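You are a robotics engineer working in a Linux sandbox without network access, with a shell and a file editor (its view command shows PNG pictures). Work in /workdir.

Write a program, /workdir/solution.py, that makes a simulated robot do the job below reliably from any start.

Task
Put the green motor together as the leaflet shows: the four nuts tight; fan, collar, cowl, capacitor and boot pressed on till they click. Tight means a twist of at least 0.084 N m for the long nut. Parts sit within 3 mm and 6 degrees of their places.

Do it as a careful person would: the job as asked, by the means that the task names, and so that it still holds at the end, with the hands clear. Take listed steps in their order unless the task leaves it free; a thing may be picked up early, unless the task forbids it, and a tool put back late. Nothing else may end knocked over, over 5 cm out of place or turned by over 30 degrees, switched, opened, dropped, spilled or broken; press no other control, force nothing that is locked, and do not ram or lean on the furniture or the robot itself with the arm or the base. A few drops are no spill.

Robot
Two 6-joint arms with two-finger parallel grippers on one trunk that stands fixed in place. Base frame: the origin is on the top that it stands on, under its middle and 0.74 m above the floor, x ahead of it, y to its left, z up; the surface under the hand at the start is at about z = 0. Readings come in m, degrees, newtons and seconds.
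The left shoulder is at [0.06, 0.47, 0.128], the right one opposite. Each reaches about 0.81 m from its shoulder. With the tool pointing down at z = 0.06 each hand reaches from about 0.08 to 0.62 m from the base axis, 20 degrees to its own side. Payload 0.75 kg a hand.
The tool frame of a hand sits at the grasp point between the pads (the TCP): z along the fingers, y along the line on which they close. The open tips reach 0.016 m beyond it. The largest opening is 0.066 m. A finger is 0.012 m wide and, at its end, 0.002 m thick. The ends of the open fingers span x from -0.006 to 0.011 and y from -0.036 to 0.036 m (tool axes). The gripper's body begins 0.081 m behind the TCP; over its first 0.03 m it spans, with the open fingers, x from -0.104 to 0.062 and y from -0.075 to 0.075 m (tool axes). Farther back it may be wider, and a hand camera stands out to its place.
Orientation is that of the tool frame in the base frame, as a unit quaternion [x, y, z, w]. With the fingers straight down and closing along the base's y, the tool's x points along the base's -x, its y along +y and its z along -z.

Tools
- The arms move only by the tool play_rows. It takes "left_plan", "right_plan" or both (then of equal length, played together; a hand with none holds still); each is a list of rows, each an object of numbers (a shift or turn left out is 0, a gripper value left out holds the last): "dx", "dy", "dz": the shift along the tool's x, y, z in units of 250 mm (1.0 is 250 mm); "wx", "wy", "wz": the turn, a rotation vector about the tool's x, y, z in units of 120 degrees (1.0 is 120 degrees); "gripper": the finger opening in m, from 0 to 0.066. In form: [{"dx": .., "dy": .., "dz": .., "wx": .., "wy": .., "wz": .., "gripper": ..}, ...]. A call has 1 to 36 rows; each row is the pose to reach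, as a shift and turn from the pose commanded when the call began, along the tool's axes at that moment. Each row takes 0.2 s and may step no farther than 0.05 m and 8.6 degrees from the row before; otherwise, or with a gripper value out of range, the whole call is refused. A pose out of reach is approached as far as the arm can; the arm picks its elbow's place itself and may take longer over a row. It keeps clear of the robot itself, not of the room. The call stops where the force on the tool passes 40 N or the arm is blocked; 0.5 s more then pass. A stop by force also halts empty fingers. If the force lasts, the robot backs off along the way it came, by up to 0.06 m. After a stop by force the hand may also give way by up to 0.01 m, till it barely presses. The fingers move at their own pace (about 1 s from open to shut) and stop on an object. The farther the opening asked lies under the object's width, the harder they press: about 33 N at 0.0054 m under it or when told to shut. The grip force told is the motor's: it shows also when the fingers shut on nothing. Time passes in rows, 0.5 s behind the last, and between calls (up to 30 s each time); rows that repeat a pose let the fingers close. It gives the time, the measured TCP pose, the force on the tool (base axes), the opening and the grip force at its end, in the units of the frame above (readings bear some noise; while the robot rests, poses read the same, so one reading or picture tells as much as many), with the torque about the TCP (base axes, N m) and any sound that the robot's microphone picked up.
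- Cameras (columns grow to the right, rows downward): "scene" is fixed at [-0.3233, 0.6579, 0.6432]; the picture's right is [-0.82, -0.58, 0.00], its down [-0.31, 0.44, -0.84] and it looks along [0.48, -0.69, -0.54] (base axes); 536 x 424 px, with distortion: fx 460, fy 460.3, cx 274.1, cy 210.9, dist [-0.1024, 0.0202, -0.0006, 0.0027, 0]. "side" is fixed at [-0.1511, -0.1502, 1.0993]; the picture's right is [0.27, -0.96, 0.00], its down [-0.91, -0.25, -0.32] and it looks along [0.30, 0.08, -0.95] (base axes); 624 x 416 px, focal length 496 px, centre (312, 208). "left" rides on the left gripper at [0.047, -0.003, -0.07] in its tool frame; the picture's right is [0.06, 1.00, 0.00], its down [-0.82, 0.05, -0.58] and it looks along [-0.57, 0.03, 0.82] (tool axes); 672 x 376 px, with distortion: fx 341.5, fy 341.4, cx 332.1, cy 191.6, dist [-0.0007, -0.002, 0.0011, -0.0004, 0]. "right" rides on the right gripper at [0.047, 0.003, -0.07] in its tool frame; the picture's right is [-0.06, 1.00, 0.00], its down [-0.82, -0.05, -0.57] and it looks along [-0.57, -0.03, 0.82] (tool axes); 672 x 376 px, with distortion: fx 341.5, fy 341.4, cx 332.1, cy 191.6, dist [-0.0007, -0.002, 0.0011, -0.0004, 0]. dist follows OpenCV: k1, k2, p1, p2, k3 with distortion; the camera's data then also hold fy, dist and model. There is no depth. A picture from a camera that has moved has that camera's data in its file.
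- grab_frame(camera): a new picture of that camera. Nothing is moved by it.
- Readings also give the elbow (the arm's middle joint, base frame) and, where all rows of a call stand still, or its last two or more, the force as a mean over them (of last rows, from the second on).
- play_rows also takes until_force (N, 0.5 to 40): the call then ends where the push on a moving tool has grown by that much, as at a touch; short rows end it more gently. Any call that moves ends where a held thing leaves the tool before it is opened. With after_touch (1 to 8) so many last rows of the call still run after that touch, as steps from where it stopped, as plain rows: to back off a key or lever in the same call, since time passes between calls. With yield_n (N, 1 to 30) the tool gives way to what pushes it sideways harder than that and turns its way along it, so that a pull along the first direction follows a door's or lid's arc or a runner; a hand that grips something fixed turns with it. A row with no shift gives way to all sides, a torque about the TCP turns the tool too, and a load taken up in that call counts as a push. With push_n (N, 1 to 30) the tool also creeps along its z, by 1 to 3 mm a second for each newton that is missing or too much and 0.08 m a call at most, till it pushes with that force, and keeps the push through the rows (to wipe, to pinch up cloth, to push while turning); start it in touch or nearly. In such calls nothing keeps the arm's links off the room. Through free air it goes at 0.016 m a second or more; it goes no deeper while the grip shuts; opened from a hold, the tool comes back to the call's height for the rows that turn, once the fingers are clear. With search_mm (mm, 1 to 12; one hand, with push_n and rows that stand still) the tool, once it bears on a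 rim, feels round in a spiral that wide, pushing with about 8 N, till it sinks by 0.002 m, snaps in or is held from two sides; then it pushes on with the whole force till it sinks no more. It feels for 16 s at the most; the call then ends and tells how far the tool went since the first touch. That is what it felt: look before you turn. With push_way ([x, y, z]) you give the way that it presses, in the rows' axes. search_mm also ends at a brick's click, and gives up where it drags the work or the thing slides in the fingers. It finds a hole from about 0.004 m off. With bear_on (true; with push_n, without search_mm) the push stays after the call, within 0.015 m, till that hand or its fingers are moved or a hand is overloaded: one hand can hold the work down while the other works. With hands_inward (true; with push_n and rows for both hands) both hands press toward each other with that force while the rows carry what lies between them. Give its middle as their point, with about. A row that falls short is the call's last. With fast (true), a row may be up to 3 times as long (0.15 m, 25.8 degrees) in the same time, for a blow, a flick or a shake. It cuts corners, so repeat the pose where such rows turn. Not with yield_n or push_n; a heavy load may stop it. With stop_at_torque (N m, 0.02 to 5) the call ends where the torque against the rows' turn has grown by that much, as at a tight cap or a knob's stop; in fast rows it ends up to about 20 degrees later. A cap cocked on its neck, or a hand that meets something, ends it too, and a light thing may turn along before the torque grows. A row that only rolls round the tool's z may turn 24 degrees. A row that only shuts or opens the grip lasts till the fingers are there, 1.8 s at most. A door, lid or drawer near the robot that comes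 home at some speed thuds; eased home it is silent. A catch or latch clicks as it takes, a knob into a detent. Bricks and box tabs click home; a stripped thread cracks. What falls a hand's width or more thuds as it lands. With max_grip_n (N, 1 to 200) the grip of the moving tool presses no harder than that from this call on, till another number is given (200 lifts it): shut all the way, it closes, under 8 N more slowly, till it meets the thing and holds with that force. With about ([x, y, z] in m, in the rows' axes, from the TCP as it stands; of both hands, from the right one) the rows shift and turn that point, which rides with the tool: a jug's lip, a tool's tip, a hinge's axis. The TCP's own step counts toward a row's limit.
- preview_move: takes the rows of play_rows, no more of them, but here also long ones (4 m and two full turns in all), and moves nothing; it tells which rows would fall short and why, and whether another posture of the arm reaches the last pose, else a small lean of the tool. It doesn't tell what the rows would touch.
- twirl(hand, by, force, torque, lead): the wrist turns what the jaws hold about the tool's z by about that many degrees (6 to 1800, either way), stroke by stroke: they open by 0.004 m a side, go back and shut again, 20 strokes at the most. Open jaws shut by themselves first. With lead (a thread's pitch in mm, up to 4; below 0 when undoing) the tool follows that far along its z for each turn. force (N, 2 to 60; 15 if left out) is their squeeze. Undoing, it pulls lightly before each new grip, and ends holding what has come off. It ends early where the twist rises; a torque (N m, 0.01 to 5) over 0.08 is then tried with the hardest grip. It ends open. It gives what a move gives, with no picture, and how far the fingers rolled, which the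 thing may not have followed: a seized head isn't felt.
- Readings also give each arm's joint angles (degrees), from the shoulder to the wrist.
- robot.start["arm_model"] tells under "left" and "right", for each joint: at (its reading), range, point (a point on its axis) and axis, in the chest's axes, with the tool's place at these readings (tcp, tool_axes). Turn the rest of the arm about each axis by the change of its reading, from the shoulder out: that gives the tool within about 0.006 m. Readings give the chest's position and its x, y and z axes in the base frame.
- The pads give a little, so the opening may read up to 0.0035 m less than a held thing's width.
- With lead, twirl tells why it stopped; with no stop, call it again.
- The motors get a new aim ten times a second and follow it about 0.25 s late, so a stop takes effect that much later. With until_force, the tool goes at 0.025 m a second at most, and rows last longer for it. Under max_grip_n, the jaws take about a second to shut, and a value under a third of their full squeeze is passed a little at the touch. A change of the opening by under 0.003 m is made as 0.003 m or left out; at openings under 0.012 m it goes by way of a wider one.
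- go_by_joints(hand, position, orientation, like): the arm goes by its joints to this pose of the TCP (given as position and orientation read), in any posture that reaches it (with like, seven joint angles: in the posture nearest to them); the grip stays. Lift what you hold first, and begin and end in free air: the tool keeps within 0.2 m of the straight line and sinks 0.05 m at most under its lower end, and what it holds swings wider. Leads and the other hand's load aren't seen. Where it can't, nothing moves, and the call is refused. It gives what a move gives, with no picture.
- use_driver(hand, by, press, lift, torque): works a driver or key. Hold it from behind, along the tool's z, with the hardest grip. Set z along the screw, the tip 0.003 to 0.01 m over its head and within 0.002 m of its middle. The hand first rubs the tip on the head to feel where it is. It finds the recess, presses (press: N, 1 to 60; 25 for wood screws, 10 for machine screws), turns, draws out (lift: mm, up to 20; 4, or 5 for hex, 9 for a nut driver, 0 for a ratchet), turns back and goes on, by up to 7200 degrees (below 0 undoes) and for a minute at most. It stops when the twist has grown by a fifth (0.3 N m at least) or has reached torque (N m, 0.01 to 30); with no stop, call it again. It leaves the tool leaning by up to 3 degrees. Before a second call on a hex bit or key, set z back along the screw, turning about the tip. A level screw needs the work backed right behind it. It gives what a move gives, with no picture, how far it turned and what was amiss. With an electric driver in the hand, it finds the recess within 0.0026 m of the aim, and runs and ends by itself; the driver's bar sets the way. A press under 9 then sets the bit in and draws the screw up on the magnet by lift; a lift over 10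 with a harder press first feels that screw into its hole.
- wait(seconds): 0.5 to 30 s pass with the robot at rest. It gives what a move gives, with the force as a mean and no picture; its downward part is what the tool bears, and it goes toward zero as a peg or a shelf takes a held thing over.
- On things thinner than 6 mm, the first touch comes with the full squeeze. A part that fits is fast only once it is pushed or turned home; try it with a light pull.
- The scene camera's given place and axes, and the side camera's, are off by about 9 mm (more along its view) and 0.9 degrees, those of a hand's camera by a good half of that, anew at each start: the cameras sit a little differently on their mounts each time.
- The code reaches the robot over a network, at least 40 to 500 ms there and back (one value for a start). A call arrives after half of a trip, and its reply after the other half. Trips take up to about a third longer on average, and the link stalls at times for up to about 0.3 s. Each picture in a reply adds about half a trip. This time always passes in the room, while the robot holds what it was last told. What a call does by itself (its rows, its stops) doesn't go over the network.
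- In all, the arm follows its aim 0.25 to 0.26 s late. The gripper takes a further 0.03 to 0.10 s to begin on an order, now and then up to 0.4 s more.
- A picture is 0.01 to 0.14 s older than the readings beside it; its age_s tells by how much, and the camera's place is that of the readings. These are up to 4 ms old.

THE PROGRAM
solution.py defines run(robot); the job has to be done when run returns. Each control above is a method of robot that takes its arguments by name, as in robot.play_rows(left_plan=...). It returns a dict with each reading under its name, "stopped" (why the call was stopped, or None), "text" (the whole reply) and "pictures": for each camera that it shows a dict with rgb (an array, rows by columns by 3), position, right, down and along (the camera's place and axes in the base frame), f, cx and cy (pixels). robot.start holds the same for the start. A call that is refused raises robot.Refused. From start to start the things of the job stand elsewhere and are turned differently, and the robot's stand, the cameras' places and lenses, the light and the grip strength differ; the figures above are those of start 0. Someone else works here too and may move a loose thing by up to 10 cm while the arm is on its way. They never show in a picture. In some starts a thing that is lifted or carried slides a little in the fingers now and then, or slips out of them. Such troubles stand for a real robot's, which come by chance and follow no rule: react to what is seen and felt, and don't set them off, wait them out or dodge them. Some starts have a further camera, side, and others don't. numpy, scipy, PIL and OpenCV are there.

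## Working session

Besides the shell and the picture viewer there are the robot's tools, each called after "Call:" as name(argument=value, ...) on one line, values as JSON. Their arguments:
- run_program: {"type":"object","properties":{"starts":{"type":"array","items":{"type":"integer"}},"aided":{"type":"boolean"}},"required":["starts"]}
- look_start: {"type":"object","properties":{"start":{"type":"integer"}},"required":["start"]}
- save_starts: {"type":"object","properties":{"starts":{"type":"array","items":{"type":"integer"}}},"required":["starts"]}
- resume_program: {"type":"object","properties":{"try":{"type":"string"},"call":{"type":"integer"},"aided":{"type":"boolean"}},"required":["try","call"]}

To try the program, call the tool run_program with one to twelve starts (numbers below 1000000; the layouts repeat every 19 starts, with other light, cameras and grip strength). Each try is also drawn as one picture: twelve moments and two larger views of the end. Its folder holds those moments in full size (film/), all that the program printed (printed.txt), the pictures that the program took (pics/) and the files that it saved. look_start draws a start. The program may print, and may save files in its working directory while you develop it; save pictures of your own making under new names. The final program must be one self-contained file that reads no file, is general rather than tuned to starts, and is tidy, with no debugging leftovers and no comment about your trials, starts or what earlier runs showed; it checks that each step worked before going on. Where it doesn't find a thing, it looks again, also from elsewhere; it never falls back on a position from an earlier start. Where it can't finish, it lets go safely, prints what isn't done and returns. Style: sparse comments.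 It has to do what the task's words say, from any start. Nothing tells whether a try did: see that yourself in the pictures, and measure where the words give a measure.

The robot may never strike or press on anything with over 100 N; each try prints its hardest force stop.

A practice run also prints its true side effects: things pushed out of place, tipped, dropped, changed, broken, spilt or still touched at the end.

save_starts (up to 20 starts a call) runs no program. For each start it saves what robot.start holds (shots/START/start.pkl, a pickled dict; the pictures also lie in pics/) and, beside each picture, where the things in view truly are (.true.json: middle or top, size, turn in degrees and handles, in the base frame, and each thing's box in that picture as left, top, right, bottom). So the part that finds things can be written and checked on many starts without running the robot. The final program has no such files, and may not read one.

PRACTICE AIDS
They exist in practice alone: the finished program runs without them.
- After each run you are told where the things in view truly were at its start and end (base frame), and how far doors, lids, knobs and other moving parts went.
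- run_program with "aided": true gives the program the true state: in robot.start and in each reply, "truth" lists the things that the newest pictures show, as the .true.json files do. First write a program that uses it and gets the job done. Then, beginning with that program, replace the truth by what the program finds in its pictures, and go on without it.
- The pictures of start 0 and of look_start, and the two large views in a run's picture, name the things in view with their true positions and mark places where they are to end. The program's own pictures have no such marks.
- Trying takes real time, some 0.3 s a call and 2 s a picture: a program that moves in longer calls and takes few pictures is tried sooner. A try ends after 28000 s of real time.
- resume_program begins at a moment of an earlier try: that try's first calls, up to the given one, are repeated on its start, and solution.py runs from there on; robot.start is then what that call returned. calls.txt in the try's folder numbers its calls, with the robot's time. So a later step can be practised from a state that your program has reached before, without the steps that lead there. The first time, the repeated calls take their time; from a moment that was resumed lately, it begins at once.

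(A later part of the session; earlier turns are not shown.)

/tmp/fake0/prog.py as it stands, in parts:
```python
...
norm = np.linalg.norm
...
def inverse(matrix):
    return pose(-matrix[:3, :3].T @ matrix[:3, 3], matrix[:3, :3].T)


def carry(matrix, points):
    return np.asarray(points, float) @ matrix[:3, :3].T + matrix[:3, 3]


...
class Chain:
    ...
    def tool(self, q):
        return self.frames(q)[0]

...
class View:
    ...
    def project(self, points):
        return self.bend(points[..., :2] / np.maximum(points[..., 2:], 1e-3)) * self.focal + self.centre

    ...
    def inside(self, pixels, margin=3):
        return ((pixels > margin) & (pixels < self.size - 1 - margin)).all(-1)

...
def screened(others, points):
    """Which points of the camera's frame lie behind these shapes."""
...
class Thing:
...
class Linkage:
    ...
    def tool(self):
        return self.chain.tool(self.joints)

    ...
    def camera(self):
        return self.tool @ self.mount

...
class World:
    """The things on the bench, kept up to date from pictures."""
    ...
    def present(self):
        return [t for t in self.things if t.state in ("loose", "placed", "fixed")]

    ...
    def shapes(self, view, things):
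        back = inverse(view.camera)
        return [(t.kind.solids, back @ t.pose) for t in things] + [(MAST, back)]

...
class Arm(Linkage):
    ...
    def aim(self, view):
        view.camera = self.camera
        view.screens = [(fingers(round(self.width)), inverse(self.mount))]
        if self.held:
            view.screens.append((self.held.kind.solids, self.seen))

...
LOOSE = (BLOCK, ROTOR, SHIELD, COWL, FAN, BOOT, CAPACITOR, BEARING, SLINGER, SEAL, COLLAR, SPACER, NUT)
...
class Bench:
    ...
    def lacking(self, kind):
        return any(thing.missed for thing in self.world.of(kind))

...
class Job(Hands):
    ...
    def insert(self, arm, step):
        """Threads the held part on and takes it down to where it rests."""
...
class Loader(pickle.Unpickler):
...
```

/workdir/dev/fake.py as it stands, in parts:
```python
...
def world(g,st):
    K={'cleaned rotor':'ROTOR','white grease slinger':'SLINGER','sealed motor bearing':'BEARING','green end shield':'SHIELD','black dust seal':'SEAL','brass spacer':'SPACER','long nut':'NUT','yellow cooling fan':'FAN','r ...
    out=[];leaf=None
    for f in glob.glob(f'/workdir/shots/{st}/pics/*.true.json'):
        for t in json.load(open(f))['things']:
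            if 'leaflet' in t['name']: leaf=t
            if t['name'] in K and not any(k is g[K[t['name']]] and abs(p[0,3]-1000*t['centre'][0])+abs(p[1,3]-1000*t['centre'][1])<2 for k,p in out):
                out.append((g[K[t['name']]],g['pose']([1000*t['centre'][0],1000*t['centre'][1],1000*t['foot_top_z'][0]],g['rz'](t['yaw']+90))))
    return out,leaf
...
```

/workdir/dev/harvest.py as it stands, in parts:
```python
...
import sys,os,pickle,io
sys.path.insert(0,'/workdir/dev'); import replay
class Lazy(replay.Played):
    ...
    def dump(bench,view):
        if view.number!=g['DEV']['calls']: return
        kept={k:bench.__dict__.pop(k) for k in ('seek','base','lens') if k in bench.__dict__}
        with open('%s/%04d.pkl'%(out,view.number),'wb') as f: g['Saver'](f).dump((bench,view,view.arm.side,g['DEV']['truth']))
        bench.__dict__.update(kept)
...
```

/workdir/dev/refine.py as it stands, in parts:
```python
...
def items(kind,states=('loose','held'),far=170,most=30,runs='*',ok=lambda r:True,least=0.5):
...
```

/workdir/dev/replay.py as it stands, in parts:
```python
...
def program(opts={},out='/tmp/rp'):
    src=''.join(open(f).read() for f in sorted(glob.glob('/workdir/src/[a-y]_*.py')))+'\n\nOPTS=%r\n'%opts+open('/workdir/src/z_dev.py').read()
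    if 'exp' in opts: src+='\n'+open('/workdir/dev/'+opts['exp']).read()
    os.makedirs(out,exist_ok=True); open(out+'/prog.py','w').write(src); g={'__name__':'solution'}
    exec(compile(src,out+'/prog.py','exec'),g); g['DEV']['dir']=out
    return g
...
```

View /workdir/v/a.png

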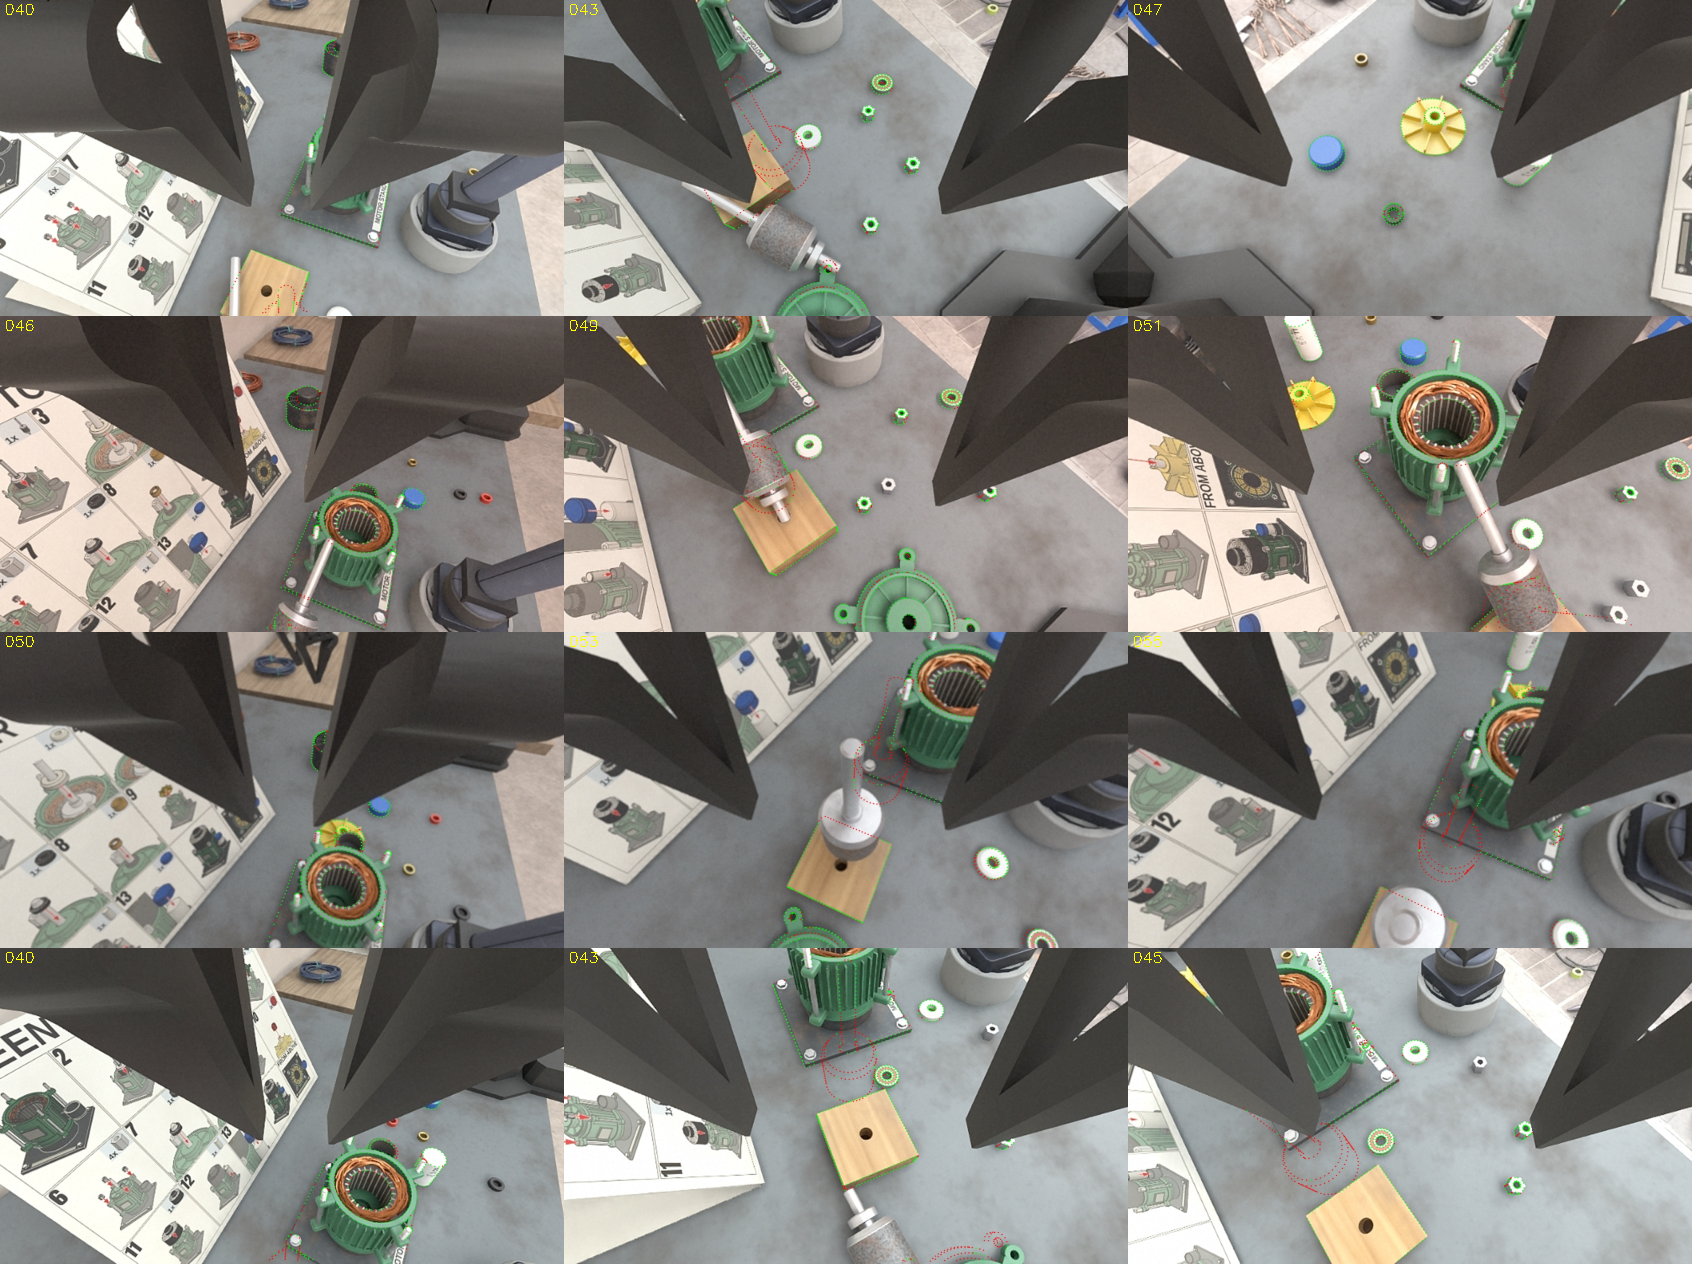

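```bash
cd /workdir && export OMP_NUM_THREADS=1 OPENBLAS_NUM_THREADS=1 && cat /tmp/h1.txt /tmp/h2.txt; cat > dev/data.py <<'E'
import sys,glob,os,pickle,numpy as np,cv2
sys.path.insert(0,'/workdir/dev'); import replay
g=replay.program({}, '/tmp/rp%d'%os.getpid()); g['DEV']['draw']=False; g['DEV']['robot']=None
globals().update({k:v for k,v in g.items() if not k.startswith('__')})
TN={'cleaned rotor':'rotor','white grease slinger':'slinger','sealed motor bearing':'bearing','green end shield':'end shield','black dust seal':'dust seal','brass spacer':'spacer','long nut':'nut','yellow cooling fan':'fan','red fan collar':'collar','black fan cowl':'cowl','white motor capacitor':'capacitor','blue capacitor boot':'boot'}
KN={k.name:k for k in LOOSE}
def load(path):
    if not os.path.exists(path): path='/workdir/data/%s.pkl'%path
    b,v,side,truth=Loader(open(path,'rb')).load()
    v.arm=b.arms[side=='right']; v.arm.aim(v); v.fits,v.doubts={}, {}; v.q=v.arm.q; v.number=int(path[-8:-4])
    v.clutter=b.world.shapes(v,b.world.present())
    for t in b.world.things:
        for k,x in Thing(t.kind,t.pose).__dict__.items(): t.__dict__.setdefault(k,x)
    for k,x in World().__dict__.items(): b.world.__dict__.setdefault(k,x)
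    return b,v,[dict(t,name=TN[t['name']],at=1000*np.array(t['centre'])) for t in truth or [] if t['name'] in TN]
def shown(v,t):
    c=carry(inverse(v.camera),t['at']); p=v.project(c)
    return c[2]>30 and v.inside(p,5) and not screened(v.screens,c[None])[0]
def crop(v,at,size,out=200):
    c=carry(inverse(v.camera),at); p=v.project(c); r=size*v.focal[0]/norm(c)
    s=out/2/r; M=np.array([[-s,0,out/2+s*p[0]],[0,-s,out/2+s*p[1]]])
    return cv2.warpAffine(np.ascontiguousarray(v.rgb[...,::-1]),M,(out,out),flags=cv2.INTER_CUBIC),M
def sheet(ims,cols,f='/workdir/v/a.png'):
    while len(ims)%cols: ims.append(np.zeros_like(ims[0]))
    cv2.imwrite(f,np.vstack([np.hstack(ims[i:i+cols]) for i in range(0,len(ims),cols)]))
def label(im,s,y=12): cv2.putText(im,s,(2,y),0,0.4,(0,255,255),1,cv2.LINE_AA); return im
E
cat > dev/e5.py <<'E'
from data import *
best={}
for f in sorted(glob.glob('/workdir/data/021*/*.pkl')):
    b,v,truth=load(f)
    for t in truth:
        if t['tilt']>150 and t['at'][2]>0 and shown(v,t):
            d=norm(t['at']-v.camera[:3,3]); key=(t['name'],f.split('/')[-2][-2:])
            if d<best.get(key,(1e9,))[0]: best[key]=(d,label(crop(v,t['at'],KN[t['name']].size*1.3+8)[0],'%s %s %s %.0f'%(key[0][-6:],key[1],f[-7:-4],d)))
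sheet([best[k][1] for k in sorted(best)],8)
E
cd dev && timeout 500 python e5.py
```

```text
021_start13 160 515
021_start15 187 934
021_start16 167 613
021_start22 146 531
021_start21 147 556
021_start20 166 588
```

View /workdir/v/a.png

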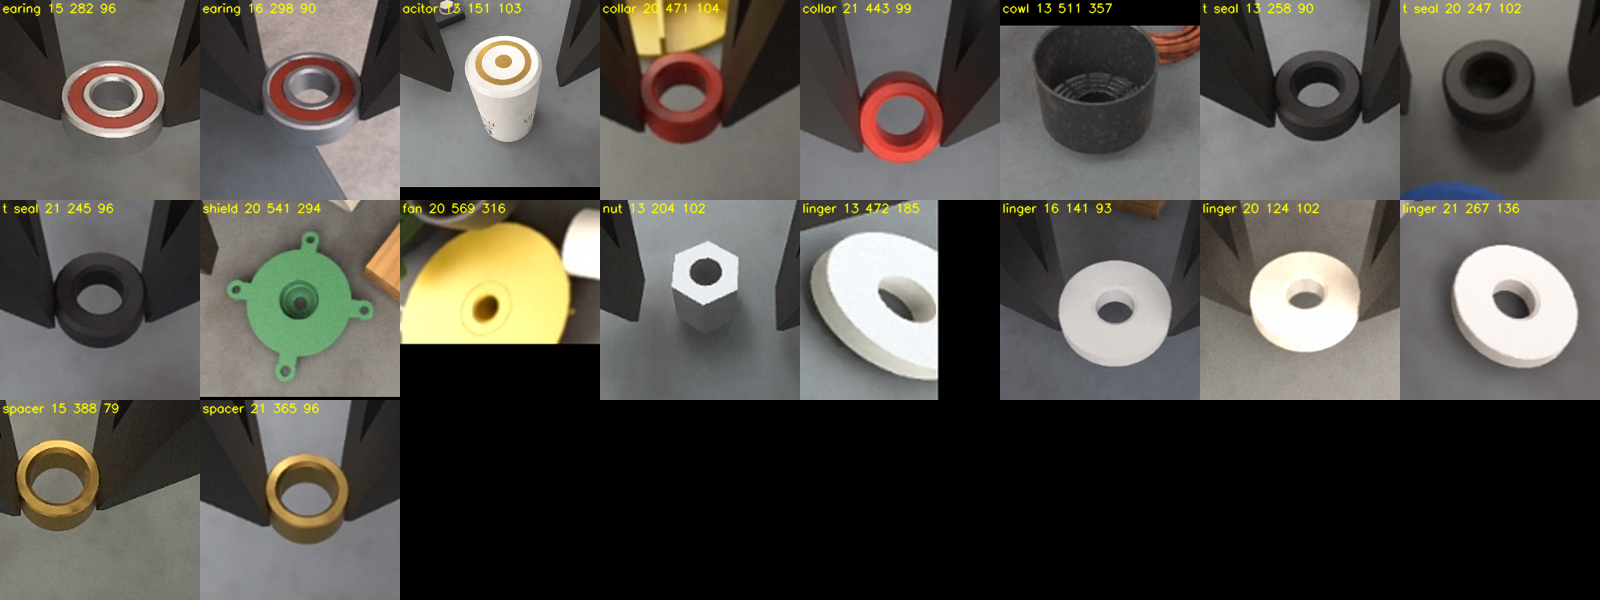

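```bash
cd /workdir && export OMP_NUM_THREADS=1 OPENBLAS_NUM_THREADS=1 && cat > dev/e6.py <<'E'
"""index of fallen (not upright on the bench) true parts per harvested view"""
from data import *
out=[]
for f in sorted(glob.glob('/workdir/data/02*/*.pkl')):
    b,v,truth=load(f)
    lack=[k.name for k in LOOSE if b.lacking(k)]
    items=[]
    for t in truth:
        k=KN[t['name']]
        held=v.arm.held and v.arm.held.kind.name==t['name'] and norm(t['at']-v.arm.tool[:3,3])<100
        if t['at'][2]>0 and shown(v,t) and not held:
            items.append((t['name'],t['at'],t['tilt'],t['foot_top_z'][0],norm(t['at']-v.camera[:3,3])))
    out.append((f,v.camera[2,3],bool(v.arm.held),lack,items))
pickle.dump(out,open('/workdir/data/index.pkl','wb'))
import collections
c=collections.Counter((n,'inv' if tilt>150 else 'lie' if tilt>20 else 'high') for f,z,h,l,items in out for n,at,tilt,foot,d in items if (tilt>20 or 0.004<foot<0.1 and n!='rotor') and d<400)
print(len(out),sorted(c.items()))
E
cat /tmp/h1.txt /tmp/h2.txt; sleep 400;  cat /tmp/h1.txt /tmp/h2.txt | wc -l
```

```text
021_start13 160 515
021_start15 187 934
021_start16 167 613
021_start22 146 531
021_start21 147 556
021_start20 166 588
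9
```

```bash
cd /workdir; ls; wc -l src/*.py; cat /tmp/h1.txt /tmp/h2.txt; ps aux | grep harvest | head; ls data; du -sh data
```

```text
__pycache__
data
dev
pics
runs
shots
solution.py
src
start0
v
   177 src/a_base.py
   178 src/b_shapes.py
   148 src/c_parts.py
   261 src/d_view.py
   276 src/e_world.py
   295 src/f_arm.py
   313 src/g_scene.py
   293 src/h_hand.py
   374 src/i_job.py
    85 src/z_dev.py
  2400 total
021_start13 160 515
021_start15 187 934
021_start16 167 613
021_start17 159 581
diverged grab_frame play_rows
021_start18 186 688
020_start13 20 55
020_start17 23 60
021_start22 146 531
021_start21 147 556
021_start20 166 588
diverged preview_move play_rows
021_start19 160 1224
021_start23 144 609
020_start24 24 64
020_start25 20 55
agent     3672  0.0  0.0   4320  2604 ?        S    04:54   0:00 grep harvest
020_start13
020_start17
020_start24
020_start25
021_start13
021_start15
021_start16
021_start17
021_start18
021_start19
021_start20
021_start21
021_start22
021_start23
1.6G	data
```

```bash
cd /workdir; cat src/a_base.py src/b_shapes.py src/c_parts.py
```

```text
"""Puts the green motor together with two arms and their hand cameras.

Lengths are in mm and angles in degrees; poses are 4 x 4 matrices in the base frame.
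"""
import copy
import heapq
import itertools
from contextlib import contextmanager, suppress
from functools import lru_cache

import cv2
import numpy as np
from scipy.spatial import ConvexHull, cKDTree
from scipy.spatial.transform import Rotation

cv2.setNumThreads(1)
norm = np.linalg.norm
UP = np.array([0.0, 0.0, 1.0])
SIDES = ("left", "right")


class Trouble(Exception):
    """A step that could not be done."""


# ---------------------------------------------------------------- geometry

def unit(v):
    v = np.asarray(v, float)
    return v / np.maximum(norm(v, axis=-1, keepdims=True), 1e-12)


def turn(vector):
    return cv2.Rodrigues(np.radians(np.asarray(vector, float)))[0]


def turn_of(matrix):
    return np.degrees(Rotation.from_matrix(matrix).as_rotvec())


def rx(angle):
    c, s = np.cos(np.radians(angle)), np.sin(np.radians(angle))
    return np.array([[1, 0, 0], [0, c, -s], [0, s, c]])


def ry(angle):
    c, s = np.cos(np.radians(angle)), np.sin(np.radians(angle))
    return np.array([[c, 0, s], [0, 1, 0], [-s, 0, c]])


def rz(angle):
    c, s = np.cos(np.radians(angle)), np.sin(np.radians(angle))
    return np.array([[c, -s, 0], [s, c, 0], [0, 0, 1]])


def pose(place=(0, 0, 0), axes=None):
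    matrix = np.eye(4)
    matrix[:3, 3] = place
    if axes is not None:
        matrix[:3, :3] = axes
    return matrix


def inverse(matrix):
    return pose(-matrix[:3, :3].T @ matrix[:3, 3], matrix[:3, :3].T)


def carry(matrix, points):
    return np.asarray(points, float) @ matrix[:3, :3].T + matrix[:3, 3]


def shifted(matrix, by):
    return pose(matrix[:3, 3] + by, matrix[:3, :3])


def nudged(matrix, step):
    """The pose after a shift and a turn, both in its own axes."""
    return matrix @ pose(step[:3], turn(step[3:]))


def step_between(start, end):
    relative = inverse(start) @ end
    return np.r_[relative[:3, 3], turn_of(relative[:3, :3])]


def cross_matrix(v):
    return np.array([[0, -v[2], v[1]], [v[2], 0, -v[0]], [-v[1], v[0], 0]])


def transfer(matrix):
    """Maps a small step in a frame's axes to the same motion in its parent's axes."""
    axes = matrix[:3, :3]
    out = np.zeros((6, 6))
    out[:3, :3] = out[3:, 3:] = axes
    out[:3, 3:] = np.radians(cross_matrix(matrix[:3, 3]) @ axes)
    return out


def heading(v):
    return np.degrees(np.arctan2(v[1], v[0]))


def wrap(angle, period=360.0):
    return (angle + period / 2) % period - period / 2


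def lean_of(matrix):
    return np.degrees(np.arccos(np.clip(matrix[2, 2], -1, 1)))


def around(radius, angles, z=0.0):
    a = np.radians(np.asarray(angles, float))
    return np.stack([radius * np.cos(a), radius * np.sin(a), z + 0 * a], -1)


# ---------------------------------------------------------------- kinematics

UPPER_ARM = np.array([59.55, 0.0, 300.0])
FOREARM = 300.0
HAND = 199.7
LIMITS = np.array([[-175, 175], [-104, 70], [2, 178], [-175, 175], [-105, 126], [-175, 175.0]])
TOOL_AXES = np.array([[0.0, 0, 1], [0, 1, 0], [-1, 0, 0]])
DOWN = np.diag([-1.0, 1.0, -1.0])


class Chain:
    """The joints of one arm."""

    def __init__(self, shoulder, mirrored):
        self.shoulder = np.asarray(shoulder, float)
        self.sign = -1.0 if mirrored else 1.0

    def frames(self, q):
        m = self.sign
        waist = rz(m * q[0])
        elbow = self.shoulder + waist @ ry(q[1]) @ UPPER_ARM
        forearm = waist @ ry(q[1] + q[2] - 90)
        wrist = elbow + FOREARM * forearm[:, 0]
        hand = forearm @ rx(m * q[3]) @ ry(q[4])
        tool = pose(wrist + HAND * hand[:, 0], hand @ rx(m * q[5]) @ TOOL_AXES)
        points = np.array([self.shoulder, self.shoulder, elbow, wrist, wrist, wrist])
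        axes = np.array([m * UP, waist[:, 1], waist[:, 1], m * forearm[:, 0], hand[:, 1], m * hand[:, 0]])
        return tool, points, axes

    def tool(self, q):
        return self.frames(q)[0]

    def jacobian(self, q):
        """Shift and turn of the tool, in base axes, for one degree of each joint."""
        tool, points, axes = self.frames(q)
        return np.hstack([np.radians(np.cross(axes, tool[:3, 3] - points)), axes]).T

    def moments(self, q, load=0.0):
        """What gravity asks of each joint, in N m, with that many kg in the hand."""
        tool, points, axes = self.frames(q)
        out = np.zeros(6)
        for mass, place, count in ((0.9, points[2], 2), (1.1, points[3], 3), (0.5 + load, tool[:3, 3], 6)):
            lever = place - points[:count]
            out[:count] += 9.81e-3 * mass * (lever[:, 0] * axes[:count, 1] - lever[:, 1] * axes[:count, 0])
        return out

    def joints(self, tool):
        """Elbow-up joint angles for a pose; beyond its reach the arm is just stretched."""
        wrist = tool[:3, 3] - HAND * tool[:3, 2] - self.shoulder
        upper = norm(UPPER_ARM)
        span = np.clip(norm(wrist), 20.0, upper + FOREARM - 1e-6)
        rise = np.degrees(np.arctan2(wrist[2], norm(wrist[:2])))
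        a = np.degrees(np.arccos((upper ** 2 + span ** 2 - FOREARM ** 2) / (2 * upper * span)))
        b = np.degrees(np.arccos((FOREARM ** 2 + span ** 2 - upper ** 2) / (2 * FOREARM * span)))
        waist = heading(wrist)
        lift = 90 - rise - a - heading(UPPER_ARM[[2, 0]])
        rest = (rz(waist) @ ry(b - rise)).T @ tool[:3, :3] @ TOOL_AXES.T
        bend = np.degrees(np.arccos(np.clip(rest[0, 0], -1, 1)))
        twist = heading([-rest[2, 0], rest[1, 0]])
        roll = heading([rest[0, 2], rest[0, 1]])
        m = self.sign
        return np.array([m * waist, lift, b - rise - lift + 90, m * twist, bend, m * roll])


# ---------------------------------------------------------------- shapes

class Lathe:
    """A turned solid. The profile runs from below outward, up and back inward.

    Corners that carry a third value show as a line even where they are no outline.
    """

    def __init__(self, *profile, at=(0, 0), seen=True):
        self.at = np.array([at[0], at[1], 0.0])
        self.corners = np.array([p[:2] for p in profile], float)
        self.sharp = np.array([len(p) > 2 for p in profile])
        self.runs = np.roll(self.corners, -1, 0) - self.corners
        self.normals = unit(self.runs[:, ::-1] * [1, -1])
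        self.hull = np.vstack([around(r, range(0, 360, 15), z) for r, z in self.corners]) + self.at
        self.seen = seen

    def lines(self, eye, gap):
        """Points, tangents and outward directions of what the eye would see as lines."""
        eye = eye - self.at
        found = []
        for i, (r, z) in enumerate(self.corners):
            before, after = self.normals[i - 1], self.normals[i]
            if r > 0:
                angles = np.linspace(0, 360, int(np.clip(2 * np.pi * r / gap, 14, 90)), endpoint=False)
                out = around(1, angles)
                facing = [n[0] * (out @ eye - r) + n[1] * (eye[2] - z) > 0 for n in (before, after)]
                keep = facing[0] | facing[1] if self.sharp[i] else facing[0] ^ facing[1]
                middle = unit(before + after)
                found.append([(r * out + z * UP)[keep], around(1, angles + 90)[keep],
                              (middle[0] * out + middle[1] * UP)[keep]])
            length = norm(self.runs[i])
            if after[0] > 0.2 and length > 1.2 * gap:
                cosine = (r - after[1] * (eye[2] - z) / after[0]) / max(norm(eye[:2]), 1e-6)
                if abs(cosine) < 1:
                    count = int(min(length / gap, 24))
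                    along = self.corners[i] + np.outer((np.arange(count) + 0.5) / count, self.runs[i])
                    for way in (-1, 1):
                        out = around(1, heading(eye) + way * np.degrees(np.arccos(cosine)))
                        basis = np.array([out, UP])
                        found.append([along @ basis, np.tile(unit(self.runs[i]) @ basis, (count, 1)),
                                      np.tile(after @ basis, (count, 1))])
        points, tangents, outward = (np.vstack(column) for column in zip(*found))
        return points + self.at, tangents, outward

    def hides(self, points, eye):
        p, d = (points - self.at)[:, None], (eye - points)[:, None]
        (r, z), (dr, dz) = self.corners.T, self.runs.T
        dz = np.where(dz == 0, 1e-3, dz)
        u, v = (p[..., 2] - z) / dz, d[..., 2] / dz
        r0, r1 = r + u * dr, v * dr
        a = (d[..., :2] ** 2).sum(-1) - r1 ** 2
        b = (d[..., :2] * p[..., :2]).sum(-1) - r0 * r1
        square = b * b - a * ((p[..., :2] ** 2).sum(-1) - r0 ** 2)
        hit = np.zeros(square.shape, bool)
        for way in (-1, 1):
            t = (way * np.sqrt(np.abs(square)) - b) / np.where(a == 0, 1e-9, a)
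            hit |= (square > 0) & (t > 0) & (t < 1) & (np.abs(u + t * v - 0.5) <= 0.5)
        return hit.any(1)

    def skin(self, gap):
        rings = []
        for corner, run in zip(self.corners, self.runs):
            for share in np.linspace(0, 1, int(norm(run) / gap) + 1, endpoint=False):
                r, z = corner + share * run
                rings.append(around(r, np.linspace(0, 360, int(6.3 * r / gap) + 3, endpoint=False), z))
        return np.vstack(rings) + self.at


class Block:
    """A convex solid, given by its corners."""

    def __init__(self, corners, seen=True):
        hull = ConvexHull(np.asarray(corners, float))
        self.corners = hull.points[hull.vertices]
        self.faces = hull.points[hull.simplices]
        self.planes = np.unique(hull.equations.round(6), axis=0)
        share = np.linspace(0, 1, 12)[:, None, None, None]
        self.hull = (share * self.faces + (1 - share) * np.roll(self.faces, 1, 1)).reshape(-1, 3)
        self.edges = []
        for i, neighbours in enumerate(hull.neighbors):
            for k, j in enumerate(neighbours):
                if j > i and hull.equations[i, :3] @ hull.equations[j, :3] < 0.999:
                    ends = hull.points[np.delete(hull.simplices[i], k)]
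                    self.edges.append((ends, hull.equations[[i, j]]))
        self.seen = seen

    def lines(self, eye, gap):
        found = [[np.zeros((0, 3))] * 3]
        for (start, end), planes in self.edges:
            if (planes[:, :3] @ eye + planes[:, 3] > 0).any():
                count = int(min(norm(end - start) / gap, 24))
                share = (np.arange(count) + 1) / (count + 1)
                found.append([start + np.outer(share, end - start), np.tile(unit(end - start), (count, 1)),
                              np.tile(unit(planes[:, :3].sum(0)), (count, 1))])
        return tuple(np.vstack(column) for column in zip(*found))

    def hides(self, points, eye):
        height = points @ self.planes[:, :3].T + self.planes[:, 3]
        slope = (eye - points) @ self.planes[:, :3].T
        t = -height / np.where(slope == 0, 1e-9, slope)
        return np.where(slope < 0, t, 0).max(1).clip(0) < np.where(slope >= 0, t, 1).min(1).clip(None, 1)

    def skin(self, gap):
        points = []
        for a, b, c in self.faces:
            count = int(max(norm(a - b), norm(b - c), norm(c - a)) / gap) + 1
            u, v = np.triu_indices(count + 1)
            points.append(a + np.outer(v / count, b - a) + np.outer(u / count, c - b))
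        return np.vstack(points)

    def distance(self, points):
        return (self.planes[:, :3] @ points.T + self.planes[:, 3:]).max(0)


class Wire:
    """Straight lines that hide nothing."""
    seen = True

    def __init__(self, corners, pairs):
        share = np.linspace(0.08, 0.85, 12)
        self.points = np.vstack([corners[a] + np.outer(share, corners[b] - corners[a]) for a, b in pairs])
        self.tangents = np.repeat([unit(corners[b] - corners[a]) for a, b in pairs], len(share), 0)
        self.outward = unit(self.points - corners.mean(0))

    def lines(self, eye, gap):
        return self.points, self.tangents, self.outward

    def hides(self, points, eye):
        return np.zeros(len(points), bool)


class Turned:
    """A solid in another pose."""

    def __init__(self, solid, place):
        self.solid, self.place, self.back = solid, place, inverse(place)
        self.seen, self.hull = solid.seen, carry(place, solid.hull)

    def lines(self, eye, gap):
        points, tangents, outward = self.solid.lines(carry(self.back, eye), gap)
        return carry(self.place, points), tangents @ self.back[:3, :3], outward @ self.back[:3, :3]

    def hides(self, points, eye):
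        return self.solid.hides(carry(self.back, points), carry(self.back, eye))

    def skin(self, gap):
        return carry(self.place, self.solid.skin(gap))


def prism(corners, low, high, seen=True):
    return Block([(x, y, z) for x, y, *_ in corners for z in (low, high)], seen)


def box(half_x, half_y, low, high, seen=True):
    return prism([(a * half_x, b * half_y) for a in (-1, 1) for b in (-1, 1)], low, high, seen)


def outline(solids, eye, gap):
    """The lines of these solids that they do not hide themselves."""
    found = [s.lines(eye, gap) for s in solids if s.seen]
    points, tangents, outward = (np.vstack(column) for column in zip(*found))
    keep = ~hidden(solids, points + 0.15 * outward, eye)
    return points[keep], tangents[keep], outward[keep]


def hidden(solids, points, eye):
    out = np.zeros(len(points), bool)
    for solid in solids:
        out |= solid.hides(points, eye)
    return out


def cloud(solids, gap):
    points = np.vstack([solid.skin(gap) for solid in solids])
    return points[np.unique(np.rint(points / (0.7 * gap)), axis=0, return_index=True)[1]]


# ---------------------------------------------------------------- the hand and the parts

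SHARP = 1
PAD = 3.5
TIP = 16.0
STUD_RADIUS = 56.0
STUD_ANGLES = (45, 135, 225, 315)
STUD_TOP = 125.5
PLATE, PLATE_TOP = 67.5, 6.2
RIM_TOP = 105.5
CUP_RADIUS = 73.0
CUP_TOP = 73.3
CUP_FLOOR = 54.0
ROTOR_HOME, ROTOR_IN_BLOCK = 14.0, 8.0
SHAFT_TOP = 179.0


@lru_cache
def fingers(width):
    """What the two fingers fill at this opening, in the tool's frame."""
    blade = [(-1.6, 0, 16), (8.8, 0, 16), (-1.6, 2, 16), (8.8, 2, 16), (17, 4, -30), (17, 23.5, -30),
             (-20.2, 5.1, -35), (-20.2, 24, -35)]
    root = [(x, y, z) for x in (-22, 18) for y, z in ((5, -30), (24, -30), (42, -66), (42, -81), (5, -81))]
    return [Block([(x, way * (y + width / 2), z) for x, y, z in part]) for part in (blade, root) for way in (-1, 1)]


def finger_edges(width):
    """Thin slices whose outlines are those of the fingers' ends."""
    face = [(8.8, 0, 16), (-1.6, 0, 16), (15.2, 18.4, -20), (-20.2, 5.1, -35)]
    return [Wire(np.array(face) * [1, way, 1] + [0, way * width / 2, 0], ((0, 1), (0, 2), (1, 3))) for way in (-1, 1)]


def cuboid(xs, ys, zs):
    return Block(list(itertools.product(xs, ys, zs)))


BODY = [cuboid((-34, 34), (-76, 76), (-130, -81)), cuboid((0, 70), (-26, 26), (-111, -62)),
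        cuboid((-110, 0), (-36, 36), (-180, -84)), cuboid((-45, 62), (-55, 55), (-235, -110))]
MAST = [Lathe((0, 0), (50, 0), (50, 46), (43, 48), (43, 72), (35, 75), (35, 120), (0, 120)),
        Block([p + c for p in around(28, range(0, 360, 45)) for c in ([0, 0, 100], [-160, 0, 565])])]
PEDESTAL = [Lathe((0, 0), (105, 0), (105, 8), (70, 10), (70, 85), (58, 88), (58, 165), (0, 165))]


class Kind:
    """A sort of thing, with its origin under its middle.

    paint lists coloured bands as (colour, inner radius, outer radius, height); width is what the
    fingers close on, tips the height at which their ends do it, and period the turn after which
    it looks the same (0 if it is round).
    """

    def __init__(self, name, solids, paint, width=0.0, tips=0.0, period=0, mass=0.0, gap=6.0, pad=PAD, squeeze=200):
        self.name, self.solids, self.paint, self.width, self.tips = name, solids, paint, width, tips
        self.period, self.mass, self.pad, self.squeeze = period, mass, pad, squeeze
        self.spots = [(colour, np.vstack([around(r, range(0, 360, 24), z) for r in np.linspace(inner, outer, 3)]))
                      for colour, inner, outer, z in paint]
        self.cloud = cloud(solids, gap)
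        self.height = self.cloud[:, 2].max()
        self.radius = norm(self.cloud[:, :2], axis=1).max()
        self.middle = (self.cloud.min(0) + self.cloud.max(0)) / 2
        self.size = norm(self.cloud - self.middle, axis=1).max()
        self.base, self.lying, self.turned, self.hold = self, None, pose(), 0.0


class Lying(Kind):
    """A part on its side, with its top toward x. centre and hold are heights on the upright part."""

    def __init__(self, base, colour, level, centre, hold=None, width=None, period=180):
        turned = pose((-centre, 0, level), ry(90))
        super().__init__(base.name, [Turned(solid, turned) for solid in base.solids],
                         [(colour, 0, 0.5 * min(level, centre), 2 * level)], width or base.width,
                         level - 1 - level / 8, period, base.mass, squeeze=base.squeeze)
        self.base, base.lying, self.turned, self.hold = base, self, turned, (hold or centre) - centre


def lug(angle, start, half, low, high):
    corners = np.array([(x, y, 0) for x in (start, STUD_RADIUS - 2) for y in (-half, half)])
    return prism(corners @ rz(angle).T, low, high + 0.3, seen=False)


def housing_solids():
    solids = [Lathe((23.1, 30), (45.3, 30), (45.3, RIM_TOP, SHARP), (40.1, RIM_TOP, SHARP), (40.1, 94.8),
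                    (23.1, 94.8, SHARP)),
              Lathe((0, 6), (36, 6), (36, 28), (50, 28), (50, 99), (46, 99), (46, 92), (22, 92), (22, 34), (0, 34),
                    seen=False),
              Lathe((28, 94), (38, 94), (38, 104), (28, 104), seen=False),
              box(PLATE, PLATE, 0, PLATE_TOP)]
    for angle in STUD_ANGLES:
        at = around(STUD_RADIUS, angle)
        solids.append(Lathe((0, RIM_TOP), (3, RIM_TOP), (3, STUD_TOP - 0.6), (2.4, STUD_TOP), (0, STUD_TOP), at=at))
        solids.append(Lathe((0, 28), (7, 28), (7, 38), (3, 38), (3, 97), (7, 97), (7, RIM_TOP), (0, RIM_TOP),
                            at=at, seen=False))
        solids.append(lug(angle, 43, 6.5, 97, RIM_TOP))
        solids.append(Lathe((0, 6), (6.5, 6), (5, 11), (0, 11), at=around(82, angle), seen=False))
    return solids


def shield_solids():
    solids = [Lathe((13, 0), (44.9, 0), (44.9, 8.4, SHARP), (40.8, 8.4), (40.8, 12.8, SHARP), (39.8, 13.8),
                    (37, 13.8, SHARP), (37, 9), (18.8, 9), (18.8, 23.2, SHARP), (18, 24), (5.9, 24, SHARP),
                    (5.9, 18.2), (13, 18.2))]
    for angle in STUD_ANGLES:
        solids.append(Lathe((3.55, 0), (7.85, 0), (7.85, 8.3, SHARP), (7.35, 8.8), (3.55, 8.8, SHARP),
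                            at=around(STUD_RADIUS, angle)))
        solids.append(lug(angle, 42, 6.5, 0, 8.4))
    return solids


HOUSING = Kind("housing", housing_solids(), [("copper", 29, 36, 104), ("green", 41.5, 44, RIM_TOP)], period=90)
CUP = Kind("cup", [Lathe((0, 48.3), (18.8, 48.3), (18.8, CUP_TOP, SHARP), (15.7, CUP_TOP, SHARP), (15.7, CUP_FLOOR),
                         (0, CUP_FLOOR))], [])
BLOCK = Kind("block", [box(36, 36, 0, 29.5)], [("wood", 16, 33, 29.5)], period=90)
LEAFLET = Kind("leaflet", [Block([(x, y, z) for y in (-210, 210) for x, z in ((0, 0), (135, 265), (138, 263), (3, 0))]),
                           prism([(3, -210), (3, 210), (193, -210), (193, 210)], 0, 2)], [], gap=14)
ROTOR = Kind("rotor", [Lathe((0, 0), (5, 0), (5, 21), (13, 21), (13, 29), (7, 29), (7, 31), (19.7, 31),
                             (22.5, 36.5, SHARP), (22.5, 78.5, SHARP), (19.7, 84.3, SHARP), (7, 84.3),
                             (7, 91.5, SHARP), (5, 91.5), (5, 164), (4, 165), (0, 165))],
             [("grey", 9, 18, 84.3)], 10, 115, mass=0.8)
STAND = Kind("stand", BLOCK.solids + [Turned(ROTOR.solids[0], pose(ROTOR_IN_BLOCK * UP))], BLOCK.paint, period=90)
SLINGER = Kind("slinger", [Lathe((6.2, 0), (15, 0), (15, 5.35), (12.4, 8), (6.5, 8), (5.2, 6.8, SHARP), (5.2, 0.8))],
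               [("white", 8.3, 12, 8)], 30, 2)
BEARING = Kind("bearing", [Lathe((5.9, 0), (13, 0), (13, 7.15, SHARP), (12.15, 8), (10.95, 7.5, SHARP),
                                 (7.4, 7.5, SHARP), (6.4, 8), (5.35, 6.95, SHARP), (5.35, 0.15))],
               [("pink", 8.3, 9.8, 7.6), ("grey", 11.8, 12.2, 8)], 26, 2)
SHIELD = Kind("end shield", shield_solids(), [("green", 8, 17, 24), ("green", 21, 35, 9)], 37.5, 15, period=90, mass=0.1)
NUT = Kind("nut", [prism(around(7.68, range(30, 390, 60)), 0, 14.2),
                   Lathe((3, 0), (3.5, 0), (3.5, 14.19), (3, 14.3, SHARP))], [("steel", 4.2, 5.6, 14)], 13, 6.5, period=60, pad=0.5)
SEAL = Kind("dust seal", [Lathe((5.4, 0), (9.15, 0), (10, 0.85), (10, 7.15), (9.15, 8, SHARP), (5.85, 8),
                                (5.45, 6.7, SHARP))], [("black", 6.5, 8.8, 8)], 20, 2)
SPACER = Kind("spacer", [Lathe((5.6, 0), (7.95, 0), (7.95, 7.8, SHARP), (7.75, 8), (6.05, 8, SHARP), (5.6, 7.3))],
              [("brass", 6.1, 7.4, 8)], 16, 2)
FAN = Kind("fan", [Lathe((5.2, 0), (37, 0), (37, 2.4), (11, 2.4), (11, 22, SHARP), (5.2, 22, SHARP))],
           [("yellow", 13, 34, 2.4)], 22, 13)
COLLAR = Kind("collar", [Lathe((5.3, 0), (8.5, 0), (8.5, 8.5), (8, 9), (6.15, 9, SHARP), (5.3, 8.3))],
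              [("red", 6.2, 7.8, 9)], 17, 2.5)
COWL = Kind("cowl", [Lathe((42.5, 0), (44, 0), (44, 50), (43, 50.8), (41.7, 50.8, SHARP), (41.7, 45.8), (0, 45.8),
                           (0, 44.8), (42.5, 44.8)),
                     Lathe((0, 49.4), (22, 49.4), (22, 67.3), (21, 68.5), (0, 68.5))],
            [("black", 23, 41, 49.5)], 44, 57, mass=0.08)
CAPACITOR = Kind("capacitor", [Lathe((0, 0), (15, 0), (15, 54.3, SHARP), (13.3, 56), (0, 56))],
                 [("white", 0, 12, 56)], 30, 42, mass=0.05)
BOOT = Kind("boot", [Lathe((0, 0), (18, 0), (18, 13.3, SHARP), (16.3, 15), (0, 15))], [("blue", 0, 15, 15)], 36, 5, squeeze=8)
LYING = (Lying(NUT, "steel", 6.65, 7.1, width=15), Lying(SLINGER, "white", 15, 3, period=360),
         Lying(BEARING, "steel", 13, 4), Lying(SEAL, "black", 10, 4), Lying(SPACER, "brass", 8, 4),
         Lying(COLLAR, "red", 8.5, 4.5), Lying(CAPACITOR, "white", 15, 28, 38, period=360),
         Lying(BOOT, "blue", 18, 7.5, period=360), Lying(ROTOR, "black", 22.5, 58, 122, period=360))
```

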